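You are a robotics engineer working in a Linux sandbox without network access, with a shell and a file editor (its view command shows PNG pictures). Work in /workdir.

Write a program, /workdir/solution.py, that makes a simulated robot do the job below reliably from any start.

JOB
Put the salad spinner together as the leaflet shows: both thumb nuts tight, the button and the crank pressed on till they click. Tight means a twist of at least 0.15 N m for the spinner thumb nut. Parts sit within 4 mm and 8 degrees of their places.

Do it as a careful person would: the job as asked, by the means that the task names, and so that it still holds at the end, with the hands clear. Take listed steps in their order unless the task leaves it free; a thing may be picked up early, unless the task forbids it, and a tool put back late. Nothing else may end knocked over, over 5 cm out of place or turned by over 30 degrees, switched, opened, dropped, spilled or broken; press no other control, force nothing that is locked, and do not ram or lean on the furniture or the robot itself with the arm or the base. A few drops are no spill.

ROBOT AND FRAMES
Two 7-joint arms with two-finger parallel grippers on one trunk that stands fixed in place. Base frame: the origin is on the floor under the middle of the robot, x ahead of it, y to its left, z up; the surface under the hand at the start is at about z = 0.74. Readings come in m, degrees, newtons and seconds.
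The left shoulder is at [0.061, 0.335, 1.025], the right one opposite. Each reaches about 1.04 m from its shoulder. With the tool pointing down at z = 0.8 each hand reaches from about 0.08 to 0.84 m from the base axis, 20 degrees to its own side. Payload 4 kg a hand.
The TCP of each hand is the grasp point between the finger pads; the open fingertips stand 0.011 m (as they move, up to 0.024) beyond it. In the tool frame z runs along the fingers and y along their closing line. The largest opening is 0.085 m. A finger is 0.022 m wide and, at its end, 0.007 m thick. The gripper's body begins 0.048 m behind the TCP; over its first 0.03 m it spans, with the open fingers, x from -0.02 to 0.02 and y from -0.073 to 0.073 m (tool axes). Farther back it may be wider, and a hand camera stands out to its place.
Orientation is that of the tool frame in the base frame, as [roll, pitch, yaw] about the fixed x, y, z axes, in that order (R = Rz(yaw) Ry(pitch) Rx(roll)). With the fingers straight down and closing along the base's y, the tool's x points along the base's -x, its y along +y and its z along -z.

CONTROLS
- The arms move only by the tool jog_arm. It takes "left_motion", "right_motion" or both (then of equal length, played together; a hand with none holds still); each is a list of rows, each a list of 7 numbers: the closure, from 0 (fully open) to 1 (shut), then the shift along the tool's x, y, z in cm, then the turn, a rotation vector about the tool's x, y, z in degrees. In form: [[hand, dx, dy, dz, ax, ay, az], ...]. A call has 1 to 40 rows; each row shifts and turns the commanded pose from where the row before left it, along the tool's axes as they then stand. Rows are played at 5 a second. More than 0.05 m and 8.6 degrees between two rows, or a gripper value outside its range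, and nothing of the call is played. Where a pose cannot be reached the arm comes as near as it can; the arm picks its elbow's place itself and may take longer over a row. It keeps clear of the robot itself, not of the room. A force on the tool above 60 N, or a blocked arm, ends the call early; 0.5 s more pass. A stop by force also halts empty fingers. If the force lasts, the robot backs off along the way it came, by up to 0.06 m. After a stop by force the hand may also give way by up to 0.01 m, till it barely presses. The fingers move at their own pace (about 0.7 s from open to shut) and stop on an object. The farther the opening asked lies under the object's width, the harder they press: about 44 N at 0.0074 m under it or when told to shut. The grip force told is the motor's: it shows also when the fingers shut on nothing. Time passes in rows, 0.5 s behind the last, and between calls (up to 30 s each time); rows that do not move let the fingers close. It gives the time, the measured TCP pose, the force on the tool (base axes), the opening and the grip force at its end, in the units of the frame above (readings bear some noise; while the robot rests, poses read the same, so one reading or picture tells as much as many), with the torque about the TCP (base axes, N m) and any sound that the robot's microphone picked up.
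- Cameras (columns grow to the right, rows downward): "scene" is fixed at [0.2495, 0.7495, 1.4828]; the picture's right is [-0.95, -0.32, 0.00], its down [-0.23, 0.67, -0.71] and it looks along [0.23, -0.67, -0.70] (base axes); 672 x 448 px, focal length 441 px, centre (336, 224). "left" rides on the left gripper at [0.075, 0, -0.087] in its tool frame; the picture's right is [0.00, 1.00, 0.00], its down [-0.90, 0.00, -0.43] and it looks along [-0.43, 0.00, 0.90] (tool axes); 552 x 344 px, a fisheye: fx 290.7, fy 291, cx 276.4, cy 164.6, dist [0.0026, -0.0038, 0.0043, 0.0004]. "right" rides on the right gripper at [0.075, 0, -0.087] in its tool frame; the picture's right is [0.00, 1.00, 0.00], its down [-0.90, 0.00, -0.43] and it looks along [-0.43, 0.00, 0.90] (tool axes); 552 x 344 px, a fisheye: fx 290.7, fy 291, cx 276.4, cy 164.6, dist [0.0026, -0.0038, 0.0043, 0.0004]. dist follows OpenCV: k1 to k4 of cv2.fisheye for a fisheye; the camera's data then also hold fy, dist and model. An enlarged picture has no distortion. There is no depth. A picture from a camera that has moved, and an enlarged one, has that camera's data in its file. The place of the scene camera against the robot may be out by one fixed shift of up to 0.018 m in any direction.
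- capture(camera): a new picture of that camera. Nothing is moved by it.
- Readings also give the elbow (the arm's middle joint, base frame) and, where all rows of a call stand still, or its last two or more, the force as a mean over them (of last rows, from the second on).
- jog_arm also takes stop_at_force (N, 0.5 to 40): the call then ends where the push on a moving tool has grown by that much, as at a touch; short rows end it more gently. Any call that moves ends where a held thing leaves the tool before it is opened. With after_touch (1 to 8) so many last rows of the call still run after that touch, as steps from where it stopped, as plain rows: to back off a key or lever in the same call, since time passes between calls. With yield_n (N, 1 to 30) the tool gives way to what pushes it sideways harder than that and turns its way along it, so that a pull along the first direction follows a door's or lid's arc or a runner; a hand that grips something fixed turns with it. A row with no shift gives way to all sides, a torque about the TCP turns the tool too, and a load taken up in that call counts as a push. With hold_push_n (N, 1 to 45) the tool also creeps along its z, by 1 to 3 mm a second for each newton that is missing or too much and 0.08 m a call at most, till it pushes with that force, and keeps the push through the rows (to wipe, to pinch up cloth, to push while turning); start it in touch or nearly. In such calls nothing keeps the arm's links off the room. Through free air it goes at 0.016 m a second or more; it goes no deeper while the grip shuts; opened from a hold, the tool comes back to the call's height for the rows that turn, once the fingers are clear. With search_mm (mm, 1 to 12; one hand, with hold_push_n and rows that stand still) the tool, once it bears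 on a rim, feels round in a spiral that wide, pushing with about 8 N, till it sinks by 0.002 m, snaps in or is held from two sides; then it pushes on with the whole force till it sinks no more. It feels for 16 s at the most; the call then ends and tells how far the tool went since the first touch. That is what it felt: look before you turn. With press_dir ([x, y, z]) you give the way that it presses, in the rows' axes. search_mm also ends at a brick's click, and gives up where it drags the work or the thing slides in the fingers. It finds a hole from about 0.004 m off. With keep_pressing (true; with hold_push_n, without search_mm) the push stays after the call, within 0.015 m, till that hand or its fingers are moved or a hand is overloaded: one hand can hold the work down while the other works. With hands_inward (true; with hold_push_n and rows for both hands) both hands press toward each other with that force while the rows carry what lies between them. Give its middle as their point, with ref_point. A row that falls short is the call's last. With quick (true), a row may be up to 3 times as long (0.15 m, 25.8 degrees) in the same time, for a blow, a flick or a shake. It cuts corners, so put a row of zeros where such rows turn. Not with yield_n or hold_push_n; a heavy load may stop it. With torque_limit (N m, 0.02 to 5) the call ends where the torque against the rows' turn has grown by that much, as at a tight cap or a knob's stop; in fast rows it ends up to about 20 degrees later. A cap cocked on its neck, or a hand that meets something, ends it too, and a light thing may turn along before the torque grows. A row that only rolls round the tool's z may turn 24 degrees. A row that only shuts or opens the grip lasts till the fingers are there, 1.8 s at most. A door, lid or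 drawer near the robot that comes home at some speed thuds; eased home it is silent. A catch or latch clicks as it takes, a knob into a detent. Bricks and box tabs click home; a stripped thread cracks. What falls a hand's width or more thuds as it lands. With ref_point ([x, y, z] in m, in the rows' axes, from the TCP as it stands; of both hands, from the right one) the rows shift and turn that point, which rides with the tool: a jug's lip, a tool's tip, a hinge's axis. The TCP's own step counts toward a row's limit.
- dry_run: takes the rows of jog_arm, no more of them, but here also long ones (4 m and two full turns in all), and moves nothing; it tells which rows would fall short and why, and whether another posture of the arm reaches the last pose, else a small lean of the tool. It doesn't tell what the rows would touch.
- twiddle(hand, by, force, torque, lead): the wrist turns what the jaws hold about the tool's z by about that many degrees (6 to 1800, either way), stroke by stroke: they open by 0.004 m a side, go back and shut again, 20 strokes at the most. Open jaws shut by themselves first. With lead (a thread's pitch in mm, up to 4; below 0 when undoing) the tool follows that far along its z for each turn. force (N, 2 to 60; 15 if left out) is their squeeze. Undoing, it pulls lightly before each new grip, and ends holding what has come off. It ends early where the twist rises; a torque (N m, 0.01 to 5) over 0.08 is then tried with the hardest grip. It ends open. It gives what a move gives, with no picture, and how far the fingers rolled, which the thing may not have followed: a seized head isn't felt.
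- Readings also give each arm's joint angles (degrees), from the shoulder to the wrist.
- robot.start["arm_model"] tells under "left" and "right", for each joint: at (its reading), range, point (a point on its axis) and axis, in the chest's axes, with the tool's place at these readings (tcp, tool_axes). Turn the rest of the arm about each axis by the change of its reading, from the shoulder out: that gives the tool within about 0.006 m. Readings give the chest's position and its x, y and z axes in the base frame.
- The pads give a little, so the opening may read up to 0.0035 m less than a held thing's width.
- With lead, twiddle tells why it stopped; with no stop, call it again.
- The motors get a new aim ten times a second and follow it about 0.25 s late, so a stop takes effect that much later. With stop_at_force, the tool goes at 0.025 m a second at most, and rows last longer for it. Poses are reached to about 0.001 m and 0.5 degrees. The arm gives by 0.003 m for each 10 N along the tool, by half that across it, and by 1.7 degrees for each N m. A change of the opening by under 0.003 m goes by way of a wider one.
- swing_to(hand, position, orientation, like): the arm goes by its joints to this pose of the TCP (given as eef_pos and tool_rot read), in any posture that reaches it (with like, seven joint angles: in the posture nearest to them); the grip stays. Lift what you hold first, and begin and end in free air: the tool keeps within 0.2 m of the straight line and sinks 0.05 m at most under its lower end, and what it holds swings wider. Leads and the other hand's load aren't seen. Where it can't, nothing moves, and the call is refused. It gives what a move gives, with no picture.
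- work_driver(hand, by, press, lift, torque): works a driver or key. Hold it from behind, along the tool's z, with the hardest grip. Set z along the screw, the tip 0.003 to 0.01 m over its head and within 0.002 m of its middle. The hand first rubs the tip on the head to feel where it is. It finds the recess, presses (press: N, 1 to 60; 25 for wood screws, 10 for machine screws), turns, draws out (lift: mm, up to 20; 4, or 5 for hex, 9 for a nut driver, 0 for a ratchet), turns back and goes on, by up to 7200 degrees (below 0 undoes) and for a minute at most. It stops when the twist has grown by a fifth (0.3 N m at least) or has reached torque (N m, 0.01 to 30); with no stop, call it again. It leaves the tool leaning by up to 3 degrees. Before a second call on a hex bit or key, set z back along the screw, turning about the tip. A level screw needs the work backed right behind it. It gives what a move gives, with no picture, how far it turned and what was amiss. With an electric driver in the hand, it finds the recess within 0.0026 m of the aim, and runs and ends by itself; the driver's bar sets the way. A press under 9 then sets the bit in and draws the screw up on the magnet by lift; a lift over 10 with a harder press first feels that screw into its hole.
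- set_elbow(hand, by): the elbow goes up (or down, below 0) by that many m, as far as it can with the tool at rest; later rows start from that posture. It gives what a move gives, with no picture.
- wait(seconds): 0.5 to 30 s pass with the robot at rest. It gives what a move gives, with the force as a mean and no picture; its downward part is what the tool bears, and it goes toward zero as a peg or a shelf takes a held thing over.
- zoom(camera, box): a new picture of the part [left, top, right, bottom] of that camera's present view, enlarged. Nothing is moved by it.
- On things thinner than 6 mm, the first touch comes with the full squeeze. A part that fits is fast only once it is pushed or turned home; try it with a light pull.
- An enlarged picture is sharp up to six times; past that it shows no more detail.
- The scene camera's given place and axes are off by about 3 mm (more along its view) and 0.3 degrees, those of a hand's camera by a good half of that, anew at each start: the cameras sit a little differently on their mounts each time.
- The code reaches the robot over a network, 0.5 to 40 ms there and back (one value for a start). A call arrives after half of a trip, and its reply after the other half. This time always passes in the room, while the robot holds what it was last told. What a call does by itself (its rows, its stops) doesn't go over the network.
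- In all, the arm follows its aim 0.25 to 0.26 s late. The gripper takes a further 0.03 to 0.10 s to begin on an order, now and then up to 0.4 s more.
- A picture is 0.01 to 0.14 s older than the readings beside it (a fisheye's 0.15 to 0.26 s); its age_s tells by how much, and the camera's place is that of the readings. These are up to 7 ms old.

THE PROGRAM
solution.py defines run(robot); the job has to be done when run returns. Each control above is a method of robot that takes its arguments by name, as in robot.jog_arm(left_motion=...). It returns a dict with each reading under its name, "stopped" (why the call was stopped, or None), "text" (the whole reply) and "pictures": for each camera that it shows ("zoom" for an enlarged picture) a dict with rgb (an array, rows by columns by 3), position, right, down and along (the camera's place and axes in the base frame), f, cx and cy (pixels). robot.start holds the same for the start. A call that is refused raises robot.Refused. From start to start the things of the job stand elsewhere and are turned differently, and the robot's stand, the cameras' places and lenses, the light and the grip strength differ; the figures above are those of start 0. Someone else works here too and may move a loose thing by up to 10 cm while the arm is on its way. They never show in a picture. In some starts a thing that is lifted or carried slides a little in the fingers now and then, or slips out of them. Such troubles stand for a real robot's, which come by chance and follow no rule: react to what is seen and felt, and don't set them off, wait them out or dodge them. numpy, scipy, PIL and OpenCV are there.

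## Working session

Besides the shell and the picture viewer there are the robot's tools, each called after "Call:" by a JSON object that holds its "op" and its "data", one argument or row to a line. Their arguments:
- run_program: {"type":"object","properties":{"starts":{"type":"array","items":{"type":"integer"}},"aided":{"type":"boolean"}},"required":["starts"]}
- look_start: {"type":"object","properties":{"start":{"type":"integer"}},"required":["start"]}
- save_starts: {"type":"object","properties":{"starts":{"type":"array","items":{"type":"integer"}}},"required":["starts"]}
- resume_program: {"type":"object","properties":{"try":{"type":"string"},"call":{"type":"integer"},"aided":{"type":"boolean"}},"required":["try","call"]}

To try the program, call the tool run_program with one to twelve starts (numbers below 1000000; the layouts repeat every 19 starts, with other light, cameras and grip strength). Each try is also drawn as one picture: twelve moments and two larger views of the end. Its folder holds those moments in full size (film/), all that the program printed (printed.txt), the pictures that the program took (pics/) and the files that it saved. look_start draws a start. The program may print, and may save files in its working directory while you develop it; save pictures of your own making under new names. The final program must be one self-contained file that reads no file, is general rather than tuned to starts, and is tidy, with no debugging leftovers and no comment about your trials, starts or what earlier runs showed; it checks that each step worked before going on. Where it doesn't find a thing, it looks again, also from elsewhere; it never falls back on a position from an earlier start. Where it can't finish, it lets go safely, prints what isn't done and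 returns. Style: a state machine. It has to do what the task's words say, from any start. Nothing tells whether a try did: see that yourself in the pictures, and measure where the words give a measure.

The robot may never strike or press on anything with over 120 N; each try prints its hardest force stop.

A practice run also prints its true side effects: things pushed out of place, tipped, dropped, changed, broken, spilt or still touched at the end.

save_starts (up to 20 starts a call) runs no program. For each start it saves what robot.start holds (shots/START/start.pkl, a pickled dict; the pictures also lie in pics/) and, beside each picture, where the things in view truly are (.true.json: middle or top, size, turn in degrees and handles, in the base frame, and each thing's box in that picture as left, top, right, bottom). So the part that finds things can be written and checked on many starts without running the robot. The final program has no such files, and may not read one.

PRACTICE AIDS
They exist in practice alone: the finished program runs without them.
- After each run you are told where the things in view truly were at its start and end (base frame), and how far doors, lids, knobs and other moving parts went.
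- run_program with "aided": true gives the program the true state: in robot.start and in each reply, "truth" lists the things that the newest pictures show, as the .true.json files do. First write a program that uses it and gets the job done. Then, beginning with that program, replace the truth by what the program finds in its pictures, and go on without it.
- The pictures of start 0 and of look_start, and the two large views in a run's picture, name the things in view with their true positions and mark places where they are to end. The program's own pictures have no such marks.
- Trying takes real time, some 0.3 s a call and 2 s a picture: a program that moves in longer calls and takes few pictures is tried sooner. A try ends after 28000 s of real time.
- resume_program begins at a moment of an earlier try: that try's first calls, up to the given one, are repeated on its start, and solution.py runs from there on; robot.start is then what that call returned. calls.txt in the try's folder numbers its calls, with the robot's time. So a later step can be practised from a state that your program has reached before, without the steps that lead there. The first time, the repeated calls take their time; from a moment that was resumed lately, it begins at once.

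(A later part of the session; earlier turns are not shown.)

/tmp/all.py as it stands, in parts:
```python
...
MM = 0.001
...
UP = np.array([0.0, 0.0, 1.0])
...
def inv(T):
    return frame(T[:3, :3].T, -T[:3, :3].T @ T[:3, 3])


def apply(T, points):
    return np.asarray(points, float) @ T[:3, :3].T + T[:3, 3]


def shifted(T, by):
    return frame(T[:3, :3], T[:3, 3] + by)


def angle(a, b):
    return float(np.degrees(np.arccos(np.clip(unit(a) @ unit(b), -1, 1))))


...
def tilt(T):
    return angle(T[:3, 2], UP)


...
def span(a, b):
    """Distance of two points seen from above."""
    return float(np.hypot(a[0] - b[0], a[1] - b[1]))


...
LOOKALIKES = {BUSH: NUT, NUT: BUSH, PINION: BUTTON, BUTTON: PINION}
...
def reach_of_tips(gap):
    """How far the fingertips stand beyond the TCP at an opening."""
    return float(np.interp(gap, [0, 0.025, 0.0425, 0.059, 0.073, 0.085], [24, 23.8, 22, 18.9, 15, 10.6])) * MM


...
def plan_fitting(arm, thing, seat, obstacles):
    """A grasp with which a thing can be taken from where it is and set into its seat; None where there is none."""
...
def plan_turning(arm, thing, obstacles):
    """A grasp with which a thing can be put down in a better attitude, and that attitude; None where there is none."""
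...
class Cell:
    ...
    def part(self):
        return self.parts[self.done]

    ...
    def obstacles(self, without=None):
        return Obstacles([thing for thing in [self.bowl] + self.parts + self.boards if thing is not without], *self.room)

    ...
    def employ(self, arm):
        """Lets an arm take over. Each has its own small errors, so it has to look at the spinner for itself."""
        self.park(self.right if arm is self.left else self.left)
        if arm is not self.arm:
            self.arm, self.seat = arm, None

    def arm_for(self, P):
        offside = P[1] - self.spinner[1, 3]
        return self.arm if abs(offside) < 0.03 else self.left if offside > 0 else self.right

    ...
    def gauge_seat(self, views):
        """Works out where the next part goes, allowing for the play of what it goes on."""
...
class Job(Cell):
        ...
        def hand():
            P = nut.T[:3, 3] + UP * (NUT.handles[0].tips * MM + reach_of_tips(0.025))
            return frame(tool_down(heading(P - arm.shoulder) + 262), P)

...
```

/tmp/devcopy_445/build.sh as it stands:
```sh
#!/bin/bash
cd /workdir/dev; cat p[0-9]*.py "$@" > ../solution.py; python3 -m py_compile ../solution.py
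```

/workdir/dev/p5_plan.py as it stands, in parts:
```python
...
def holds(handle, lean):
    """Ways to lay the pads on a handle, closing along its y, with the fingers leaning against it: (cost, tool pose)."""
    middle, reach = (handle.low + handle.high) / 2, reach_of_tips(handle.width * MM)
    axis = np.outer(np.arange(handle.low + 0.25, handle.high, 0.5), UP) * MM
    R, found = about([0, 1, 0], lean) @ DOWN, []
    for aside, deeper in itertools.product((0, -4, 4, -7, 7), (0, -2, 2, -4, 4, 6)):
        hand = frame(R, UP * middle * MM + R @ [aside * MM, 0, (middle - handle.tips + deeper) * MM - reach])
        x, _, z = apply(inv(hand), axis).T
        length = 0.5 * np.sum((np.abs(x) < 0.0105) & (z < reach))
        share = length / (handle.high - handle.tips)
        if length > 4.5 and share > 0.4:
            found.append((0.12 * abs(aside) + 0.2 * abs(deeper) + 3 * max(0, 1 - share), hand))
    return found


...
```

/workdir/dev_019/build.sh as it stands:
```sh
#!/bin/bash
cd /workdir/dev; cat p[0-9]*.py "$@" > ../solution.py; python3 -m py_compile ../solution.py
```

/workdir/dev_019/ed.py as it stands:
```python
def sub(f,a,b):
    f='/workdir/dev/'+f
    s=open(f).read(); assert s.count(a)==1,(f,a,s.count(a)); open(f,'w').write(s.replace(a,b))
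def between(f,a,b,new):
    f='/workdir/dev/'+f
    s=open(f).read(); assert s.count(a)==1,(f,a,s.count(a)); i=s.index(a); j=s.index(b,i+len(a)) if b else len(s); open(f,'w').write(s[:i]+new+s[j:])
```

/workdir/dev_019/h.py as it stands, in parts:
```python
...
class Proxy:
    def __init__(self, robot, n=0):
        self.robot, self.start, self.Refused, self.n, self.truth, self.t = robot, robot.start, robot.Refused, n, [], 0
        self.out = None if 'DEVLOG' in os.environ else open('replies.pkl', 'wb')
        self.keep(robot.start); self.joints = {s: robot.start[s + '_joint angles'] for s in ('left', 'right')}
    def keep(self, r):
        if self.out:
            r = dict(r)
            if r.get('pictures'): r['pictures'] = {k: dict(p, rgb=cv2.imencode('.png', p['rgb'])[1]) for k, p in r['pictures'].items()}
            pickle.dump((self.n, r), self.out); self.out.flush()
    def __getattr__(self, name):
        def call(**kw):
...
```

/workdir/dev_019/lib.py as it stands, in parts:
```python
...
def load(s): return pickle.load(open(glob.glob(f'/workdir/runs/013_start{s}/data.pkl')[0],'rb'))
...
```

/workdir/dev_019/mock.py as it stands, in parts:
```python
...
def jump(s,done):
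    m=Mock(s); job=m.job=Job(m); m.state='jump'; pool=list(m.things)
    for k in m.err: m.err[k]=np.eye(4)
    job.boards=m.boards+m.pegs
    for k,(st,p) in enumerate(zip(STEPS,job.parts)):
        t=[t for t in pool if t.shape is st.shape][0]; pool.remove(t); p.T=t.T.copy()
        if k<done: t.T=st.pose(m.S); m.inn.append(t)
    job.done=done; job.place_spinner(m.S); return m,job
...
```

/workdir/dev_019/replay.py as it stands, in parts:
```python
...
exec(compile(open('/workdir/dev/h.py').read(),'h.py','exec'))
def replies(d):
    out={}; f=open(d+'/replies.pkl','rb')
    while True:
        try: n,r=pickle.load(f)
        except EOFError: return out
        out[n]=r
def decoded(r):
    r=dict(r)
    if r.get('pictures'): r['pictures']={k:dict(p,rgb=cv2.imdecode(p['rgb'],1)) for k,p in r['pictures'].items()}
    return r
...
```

```bash
cd /workdir/dev; sed -n 90,200p mock.py; cat /tmp/s5.py
```

```text
                H[0].T=T@H[1]
            elif H and H[0].shape is NUT:
                m.screw+=r[6]; H[0].T[2,3]=m.S[2,3]+(133-min(m.screw,2160)/360)*MM; a.Mz=np.clip((m.screw-2200)/190,0,1)*.19+max(0,m.screw-2390)*.1+m.rng.normal(0,.03)
                if torque_limit and a.Mz>torque_limit: stop='torque'
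                if a.Mz>.5: m.warn('torque',0,a.Mz)
            elif a.gap==0 and stop_at_force and len(m.inn)>11:
                t=m.inn[-1]; h=T[2,3]-.024-t.T[2,3]-t.shape.bodies[0].high
                if h<0 and span(T[:,3],t.T[:,3])<.005:
                    if stop_at_force>12: m.heard='heard: snap'; t.T=STEPS[len(m.inn)-1].pose(m.S)
                    T=shifted(T,-UP*h); stop='force'
            a.T=T
            if a.effort(T)>15: m.warn('effort',k,round(a.effort(T)),np.round(a.posture(T)[2:]),m.state)
            P=apply(T,hand_skin(round(a.gap,3),round(a.gap,3))[0])
            if P[:,2].min()<.93:
                if P[:,2].min()<.74: m.warn('table',k,P[:,2].min(),m.state)
                for t in m.things+m.boards+m.pegs:
                    if not(H and t is H[0]) and span(t.centre,T[:,3])<.3:
                        d=min(s.distance(apply(inv(t.T),P[P[:,2]<.93])).min() for s in t.shape.solids)
                        if d<-.0003: m.warn('hand hits',t.shape.name,round(d*1e3,1),m.state)
                        if H and H[0] not in m.inn and t not in m.inn and t is not m.bowl and t.shape is not BOARD:
                            d=min(s.distance(apply(inv(t.T)@H[0].T,H[0].shape.corners)).min() for s in t.shape.solids)
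                            if d<-.001: m.warn('load hits',t.shape.name,round(d*1e3,1),m.state)
            if stop: return m.reply(stop)
        return m.reply()
    def render(m,k,pic):
        a=m.A[k]; told=a.T@a.mount; pic.update(position=told[:3,3],right=told[:3,0],down=told[:3,1],along=told[:3,2]); m.pics+=1
        c=Camera(pic,told@m.err[k]); im=np.empty_like(pic['rgb']); im[:]=(200,170,130); L=[]
        def fill(P,col,hull=True):
            if ((P-c.eye)@c.T[:3,2]).min()<.004 and c.dist is None: P=P[(P-c.eye)@c.T[:3,2]>.004]
            if len(P)>2: cv2.fillPoly(im,[cv2.convexHull(np.round(np.clip(c.project(P),-9e3,9e3)*16).astype(np.int32))],[int(x) for x in col],cv2.LINE_8,4)
        def line(P,col,w=1):
            if len(P)==4: P=np.vstack([np.linspace(p,q,20) for p,q in zip(P,np.roll(P,-1,0))])
            ok=(P-c.eye)@c.T[:3,2]>.01
            if ok.all(): cv2.polylines(im,[np.round(np.clip(c.project(P),-9e3,9e3)*16).astype(np.int32)],True,[int(x) for x in col],w,cv2.LINE_AA,4)
        for b in m.boards: fill(apply(b.T,BOARD.solids[0].skin(.02)),(140,140,140) if b.grey else (235,232,228))
        for t in m.things+m.pegs:
            sh=t.shape; col=np.array(COL[sh.colour] if sh is not PEGS else (110,110,110)); down=t.T[2,2]<0
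            for b in ([peg(88,8,9.9),peg(88,21.9,22,kind='rim')] if sh is LID else [peg(75,0,2)] if sh is BASKET else [])+sh.bodies:
                P=apply(t.T,b.corners); z=P[:,2].max() if b.kind!='rim' else t.T[2,3]+.01
                if sh is DISC and b.radius<.005 and t in m.inn and len(m.inn)>3: P=P[P[:,2]>m.S[2,3]+.11]; P=np.vstack([P,P*[1,1,0]+UP*(m.S[2,3]+.103)])
                if sh in(LID,PLUNGER,CRANK_GEAR) and z>m.S[2,3]+.13 and t in m.inn and len(m.inn)>8: P=P.copy(); P[:,2]=np.maximum(P[:,2],m.S[2,3]+.1267)
                L.append((z,fill,P,(240,238,230) if b.kind=='white' else col*(1-.22*(sh.bodies.index(b)%2 if b in sh.bodies else -.2))*(.85 if sh is not COVER else 1)))
            for e in sh.edges:
                P=apply(t.T,e)
                if unit(apply(inv(t.T),c.eye)-e[0])[2]*(1 if e[0,2] else -1)>.1:
                    small=np.ptp(e[:,0])<.0125 and not(sh in(PLUNGER,CRANK_GEAR))
                    z=max(apply(t.T,sh.corners)[:,2].max() if sh.size<.03 and (small or sh.socket or sh is NUT) else 0,P[:,2].max())+1e-5*(1+small)
                    if sh in(BOWL,BASKET,LID) and np.ptp(e[:,0])>.1:
                        if e is sh.edges[0]:
                            Q=apply(t.T,sh.edges[1])
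                            for i in range(0,96,2): j=(i+np.arange(3))%96; L.append((z,fill,np.vstack([P[j],Q[j]]),col*.7))
                    else: L.append((z,fill,P,col*.3 if small else col*1.12))
        for kk,b in m.A.items():
            if kk==k: L+=[(9,fill,apply(b.T,blk.skin(.02)),(25,25,25)) for blk in finger_blocks(b.gap)]
        for _,f,*args in sorted(L,key=lambda e:e[0]): f(*args)
        pic['rgb']=np.clip(cv2.GaussianBlur(im,(0,0),.7)+m.rng.normal(0,1.5,im.shape),0,255).astype(np.uint8); m.last=pic; return pic
    def capture(m,camera): return dict(text='',pictures={camera:m.render(camera,dict(m.start['pictures'][camera]))})
    def zoom(m,camera,box):
        p=m.start['pictures'][camera]; c=Camera(p,np.eye(4)); l,t,r,b=box; assert 0<=l<r<=552 and 0<=t<b<=344,box
        q=np.array([c.ray((u,v)) for u in(l,r) for v in(t,b)]); q=q[:,:2]/q[:,2:]; w=np.ptp(q,axis=0).max(); f=552/w; mid=(q.max(0)+q.min(0))/2
        return dict(text='',pictures={'zoom':m.render(camera,dict(rgb=np.zeros((552,552,3),np.uint8),f=f,cx=276-mid[0]*f,cy=276-mid[1]*f))})
def play(s,events=(),verbose=False):
    m=Mock(s,events); job=m.job=Job(m); t0=time.time(); trace=[]
    for n in 'survey prepare find search take put_down carry fit check press screw recover finish give_up'.split():
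        def wrap_(n=n,f=getattr(job,n)):
            m.state=n; t1=time.time(); d=job.done
            try: return f()
            except Trouble as e: print('   TROUBLE',job.done,n,e); raise
            finally:
                if n not in('prepare','find','take','carry','fit','check','press','screw') or time.time()-t1>12: trace.append(f'{d}:{n}({time.time()-t1:.0f})')
                if verbose: print(d,n,'%.1f'%(time.time()-t1),flush=True)
        setattr(job,n,wrap_)
    job.run(); print(s,'done',job.done,'sim %.0f s'%m.t,'calls',m.calls,'pics',m.pics,'cpu %.0f'%(time.time()-t0),*trace,flush=True); return m
def jump(s,done):
    m=Mock(s); job=m.job=Job(m); m.state='jump'; pool=list(m.things)
    for k in m.err: m.err[k]=np.eye(4)
    job.boards=m.boards+m.pegs
    for k,(st,p) in enumerate(zip(STEPS,job.parts)):
        t=[t for t in pool if t.shape is st.shape][0]; pool.remove(t); p.T=t.T.copy()
        if k<done: t.T=st.pose(m.S); m.inn.append(t)
    job.done=done; job.place_spinner(m.S); return m,job
if __name__=='__main__':
    for s in sys.argv[1:]: play(int(s),verbose='V' in os.environ)
from mock import *
m,job=jump(int(sys.argv[1]),int(sys.argv[2])); st=job.prepare
for i in range(12):
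    t0=time.time(); m.state=n=st.__name__; p=job.part; st=st()
    print(n,'%.1f'%(time.time()-t0),p.centre*1e3,round(tilt(p.T)),round(heading(p.T[:,2])),None if job.attitude is None else round(angle(job.attitude[:,2],UP)), job.grasp and (round(job.grasp.width*1e3),round(angle(job.grasp.hand[:3,2],-UP))))
    if n=='check': break
```

```bash
cd /workdir/dev; cat > /tmp/s6.py <<'EOF'
from mock import *
def go(s,done,mut,N=14):
    m,job=jump(s,done); mut(m,job); st=job.prepare; out=[]
    for i in range(N):
        m.state=n=st.__name__
        try: st=st()
        except Trouble as e: job.troubles.append(str(e)); out.append('!'+str(e)); st=job.recover
        out.append(n)
        if n=='check': break
    print(s,done,job.done,*out,[ (p.shape.name,None if p.T is None else round(min(span(t.centre,p.centre) for t in m.things if t.shape is p.shape)*1e3)) for p in job.parts[job.done:] if p.shape in LOOKALIKES],flush=True)
def swap(a,b):
    def f(m,job):
        A,B=job.parts[a],job.parts[b]; ca,cb=A.centre,B.centre; A.T,B.T=shifted(A.T,cb-ca),shifted(B.T,ca-cb)
    return f
def ghost(m,job): job.parts[10].T=shifted(job.parts[10].T,job.part.centre-job.parts[10].centre+[0.018,0,0])
def slide(m,job):
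    def e(m,k,T):
        if m.hold[k] and m.state=='carry': m.hold[k][1]=shifted(m.hold[k][1],[0.002,0,0.002]); return True
    m.events.append(e)
if sys.argv[1]=='a': go(6,0,swap(0,10)); go(0,4,swap(4,11))
else: go(6,0,ghost,24); go(0,5,slide)
EOF
./py /tmp/s6.py a > /tmp/a.out 2>&1 & ./py /tmp/s6.py b > /tmp/b.out 2>&1; wait; cat /tmp/a.out /tmp/b.out
```

```text
   WARN step 0 effort right 151 [  8.  15.  89.   0.  76. 345.] prepare
   WARN step 0 effort left 76 [-17.  22.  78.   0.  80.  25.] prepare
6 0 1 prepare find take put_down prepare find take carry fit check [('red pinion', 0), ('thumb nut', 0), ('thumb nut', 0), ('brake button', 0)]
   WARN step 4 effort right 106 [ 13.  19.  82.  -0.  79. 340.] prepare
   WARN step 4 effort left 25 [-31.  19.  80.   0.  81.  39.] prepare
0 4 5 prepare find prepare find take carry fit check [('thumb nut', 0), ('thumb nut', 0), ('brake button', 0)]
   WARN step 0 effort right 151 [  8.  15.  89.   0.  76. 345.] prepare
   WARN step 0 effort left 76 [-17.  22.  78.   0.  80.  25.] prepare
   WARN step 0 hand hits pivot bush -7.9 take
6 0 1 prepare find !the fingers did not close well on the pivot bush take recover prepare find !the fingers did not close well on the pivot bush take recover prepare find take put_down prepare find take carry fit check [('red pinion', 0), ('thumb nut', 0), ('thumb nut', 0), ('brake button', 0)]
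   WARN step 5 effort left 28 [-30.  19.  80.   0.  81.  38.] prepare
   WARN step 5 effort right 96 [ 14.  19.  82.  -0.  79. 339.] prepare
0 5 6 prepare find take carry fit check [('thumb nut', 0), ('thumb nut', 0), ('brake button', 0)]
```

```bash
cd /workdir/dev; cat > /tmp/s7.py <<'EOF'
from mock import *
m,job=jump(6,0); job.parts[10].T=shifted(job.parts[10].T,job.part.centre-job.parts[10].centre+[0.018,0,0])
print([(t.shape.name,t.centre*1e3,round(tilt(t.T))) for t in m.things if t.shape.colour=='dark'])
st=job.prepare
for i in range(3):
    m.state=n=st.__name__
    try: st=st()
    except Trouble as e: print(e)
    print(n,[(p.shape.name,p.measured,p.T is not None and p.centre*1e3,p.T is not None and round(tilt(p.T))) for p in job.parts if p.shape.colour=='dark'], job.grasp and (job.grasp.hand[:3,3]*1e3,angle(job.grasp.hand[:3,2],-UP),(job.part.T@job.grasp.hand)[:3,1]))
EOF
./py /tmp/s7.py
```

```text
[('pivot bush', array([580. ,  89. , 748.1]), 89), ('thumb nut', array([341.,  10., 747.]), 0), ('thumb nut', array([619.,  99., 752.]), 46)]
   WARN step 0 effort right 151 [  8.  15.  89.   0.  76. 345.] prepare
   WARN step 0 effort left 76 [-17.  22.  78.   0.  80.  25.] prepare
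prepare [('pivot bush', False, array([580. ,  89. , 748.1]), 89), ('thumb nut', False, array([341.,  10., 747.]), 0), ('thumb nut', False, array([598. ,  89. , 748.1]), 46)] None
find [('pivot bush', np.True_, array([580. ,  89. , 748.2]), 89), ('thumb nut', False, array([341.,  10., 747.]), 0), ('thumb nut', np.True_, array([619.,  99., 752.]), 45)] (array([-8.2, 22.5, 10.7]), 91.99999999990399, array([-1. ,  0. , -0.1]))
   WARN step 0 hand hits pivot bush -7.9 take
the fingers did not close well on the pivot bush
take [('pivot bush', np.True_, array([580. ,  88.9, 748.3]), 89), ('thumb nut', False, array([341.,  10., 747.]), 0), ('thumb nut', np.True_, array([619.,  99., 752.]), 45)] (array([-8.2, 22.5, 10.7]), 91.99999999990399, array([-1. ,  0. , -0.1]))
```

```bash
cd /workdir/dev; grep -h "plan_turning" /workdir/runs/019_start*/log.txt | cut -c1-150; cat > /tmp/s8.py <<'EOF'
from mock import *
def depth(shape,G):
    h=G.handle; axis=np.c_[np.tile(h.at,(40,1)),np.linspace(h.low,h.high,40)]*MM; x,_,z=apply(inv(G.hand),axis).T; r=reach_of_tips(G.width)
    ok=(abs(x)<.0105)&(z<r); return 'L%.0f/d%.1f'%(ok.mean()*(h.high-h.low),(r-z[ok]).max()*1e3)
for s,d in [(3,0),(6,0),(16,0),(7,7),(8,7),(13,7),(4,9),(4,10),(6,9),(6,10),(3,4),(3,5),(6,5),(11,5),(16,5),(11,6),(3,12),(5,12),(0,12),(1,12),(11,12)][int(sys.argv[1])::2]:
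    m,job=jump(s,d); m.warn=lambda *a:None; job.employ(job.arm_for(job.part.centre)); job.gauge_seat([]); ob=job.obstacles(job.part); arm=job.arm; out=[]
    G=plan_fitting(arm,job.part,job.seat,ob) if tilt(job.part.T)<60 and d<12 else None; R=None
    if G is None: G,R=plan_turning(arm,job.part,ob) or (None,None)
    print(s,job.part.shape.name,'tilt',round(tilt(job.part.T)),None if G is None else (round(angle(G.hand[:3,2],-UP)),'slant',round(angle((job.part.T@G.hand)[:3,2],-UP)),depth(job.part.shape,G),None if R is None else round(angle(R[:,2],UP))),flush=True)
EOF
./py /tmp/s8.py 0 > /tmp/a.out 2>&1 & ./py /tmp/s8.py 1 > /tmp/b.out 2>&1; wait; cat /tmp/a.out /tmp/b.out
```

```text
    plan_turning ('w', 0.016, 'gap', 0.03, 'tcp', array([ 7.7, -0. , 30.5]), 'lean 28', 'slant 28') 2.8s
    plan_turning ('w', 0.013000000000000001, 'gap', 0.027000000000000003, 'tcp', array([-4.2, 23.6, 11.4]), 'lean 84', 'slant 6') 6.3s
    plan_turning ('w', 0.013000000000000001, 'gap', 0.027000000000000003, 'tcp', array([ 7.6, 20.8, 12.1]), 'lean 92', 'slant 3') 2.5s
    plan_turning ('w', 0.008, 'gap', 0.016, 'tcp', array([-11.2,  19.3,  32.6]), 'lean 92', 'slant 2') 4.7s
    plan_turning ('w', 0.008, 'gap', 0.022, 'tcp', array([-3.9, 21.9, 29.6]), 'lean 92', 'slant 4') 13.6s
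    plan_turning ('w', 0.013000000000000001, 'gap', 0.027000000000000003, 'tcp', array([ 3.9, 22. , 18.5]), 'lean 76', 'slant 14') 6.3s
    plan_turning ('w', 0.02, 'gap', 0.034, 'tcp', array([43.3, 19.1, 34. ]), 'lean 92', 'slant 3') 9.9s
    plan_turning ('w', 0.02, 'gap', 0.034, 'tcp', array([43.3, 18.3, 45.3]), 'lean 60', 'slant 29') 4.8s
    plan_turning ('w', 0.02, 'gap', 0.034, 'tcp', array([43.3, 19.1, 34. ]), 'lean 92', 'slant 2') 2.2s
    plan_turning ('w', 0.02, 'gap', 0.034, 'tcp', array([43.3, 17.6, 47.1]), 'lean 44', 'slant 46') 5.2s
    plan_turning ('w', 0.016, 'gap', 0.03, 'tcp', array([23.2,  4.1,  3.4]), 'lean 100', 'slant 12') 1.3s
    plan_turning ('w', 0.016, 'gap', 0.03, 'tcp', array([-19.5,   0. ,  22.9]), 'lean 68', 'slant 24') 2.7s
    plan_turning ('w', 0.015, 'gap', 0.028999999999999998, 'tcp', array([13.6, -2.4, 32. ]), 'lean 52', 'slant 22') 2.7s
    plan_turning ('w', 0.019, 'gap', 0.033, 'tcp', array([ 0. , 20.9, -0.5]), 'lean 100', 'slant 9') 2.4s
    plan_turning ('w', 0.02, 'gap', 0.034, 'tcp', array([43.3, 19.1, 34. ]), 'lean 92', 'slant 2') 7.1s
    plan_turning ('w', 0.02, 'gap', 0.034, 'tcp', array([43.3, 17.6, 47.1]), 'lean 44', 'slant 46') 6.4s
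    plan_turning ('w', 0.016, 'gap', 0.024, 'tcp', array([-17. , -14.3,  17.2]), 'lean 76', 'slant 18') 1.8s
    plan_turning ('w', 0.015, 'gap', 0.028999999999999998, 'tcp', array([10.8,  1.9, 33.8]), 'lean 44', 'slant 20') 2.6s
    plan_turning ('w', 0.019, 'gap', 0.033, 'tcp', array([ -0. , -20.2,   2.6]), 'lean 92', 'slant 2') 7.9s
    plan_turning ('w', 0.02, 'gap', 0.034, 'tcp', array([ 43.3, -17.6,  47.1]), 'lean 44', 'slant 45') 5.1s
    plan_turning ('w', 0.02, 'gap', 0.034, 'tcp', array([43.3, 20.1, 38.3]), 'lean 100', 'slant 9') 10.6s
    plan_turning ('w', 0.02, 'gap', 0.034, 'tcp', array([43.3, 17.6, 47.1]), 'lean 44', 'slant 45') 7.3s
    plan_turning ('w', 0.02, 'gap', 0.034, 'tcp', array([43.3, 18.3, 45.3]), 'lean 60', 'slant 29') 3.9s
    plan_turning ('w', 0.02, 'gap', 0.034, 'tcp', array([ 43.3, -18.3,  45.3]), 'lean 60', 'slant 31') 7.5s
    plan_turning None 13.9s
    plan_turning None 9.6s
    plan_turning ('w', 0.016, 'gap', 0.024, 'tcp', array([ 3.5, 19.8, 13.8]), 'lean 92', 'slant 3') 10.3s
    plan_turning ('w', 0.016, 'gap', 0.03, 'tcp', array([19.2, 11.1, 17.2]), 'lean 76', 'slant 19') 4.1s
    plan_turning None 4.5s
    plan_turning ('w', 0.013000000000000001, 'gap', 0.027000000000000003, 'tcp', array([20.9, 12.1,  5.2]), 'lean 108', 'slant 18') 4.2s
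    plan_turning ('w', 0.013000000000000001, 'gap', 0.027000000000000003, 'tcp', array([18.5,  3.3, 24.3]), 'lean 60', 'slant 30') 6.2s
    plan_turning ('w', 0.013000000000000001, 'gap', 0.027000000000000003, 'tcp', array([ 3.9, 21.9, 15.1]), 'lean 92', 'slant 4') 5.4s
    plan_turning ('w', 0.013000000000000001, 'gap', 0.027000000000000003, 'tcp', array([ 8.2, 22.5, 11.4]), 'lean 84', 'slant 8') 18.4s
    plan_turning ('w', 0.008, 'gap', 0.016, 'tcp', array([ 0. , 22.2, 29.6]), 'lean 92', 'slant 3') 10.6s
    plan_turning ('w', 0.013000000000000001, 'gap', 0.027000000000000003, 'tcp', array([ 0. , 22.4, 18.5]), 'lean 76', 'slant 14') 10.2s
3 pivot bush tilt 88 (68, 'slant', 21, 'L8/d2.8', 12)
16 pivot bush tilt 89 (92, 'slant', 4, 'L8/d0.3', 89)
8 brake plunger tilt 90 (92, 'slant', 2, 'L15/d2.1', 90)
4 thumb nut tilt 0 (0, 'slant', 0, 'L7/d7.0', None)
6 thumb nut tilt 0 (0, 'slant', 0, 'L7/d7.0', None)
3 red pinion tilt 30 (44, 'slant', 17, 'L6/d4.4', 0)
6 blue idler gear tilt 33 (20, 'slant', 13, 'L6/d5.5', None)
16 blue idler gear tilt 33 (52, 'slant', 23, 'L6/d3.9', 12)
3 crank tilt 91 (92, 'slant', 2, 'L14/d3.7', 91)
0 crank tilt 22 (20, 'slant', 2, 'L14/d13.1', 22)
11 crank tilt 89 (92, 'slant', 12, 'L14/d3.7', 89)
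6 pivot bush tilt 89 (92, 'slant', 13, 'L6/d0.2', 24)
7 brake plunger tilt 89 (108, 'slant', 19, 'L8/d2.6', 89)
13 brake plunger tilt 90 (84, 'slant', 9, 'L8/d0.8', 90)
4 thumb nut tilt 41 (0, 'slant', 41, 'L7/d7.0', None)
6 thumb nut tilt 46 (30, 'slant', 16, 'L5/d4.3', None)
3 blue idler gear tilt 0 (0, 'slant', 0, 'L8/d7.8', None)
11 blue idler gear tilt 0 (0, 'slant', 0, 'L8/d7.8', None)
11 orange crank gear tilt 19 (20, 'slant', 16, 'L15/d14.3', None)
5 crank tilt 90 (92, 'slant', 3, 'L12/d4.8', 90)
1 crank tilt 32 (44, 'slant', 12, 'L15/d10.8', 22)
```

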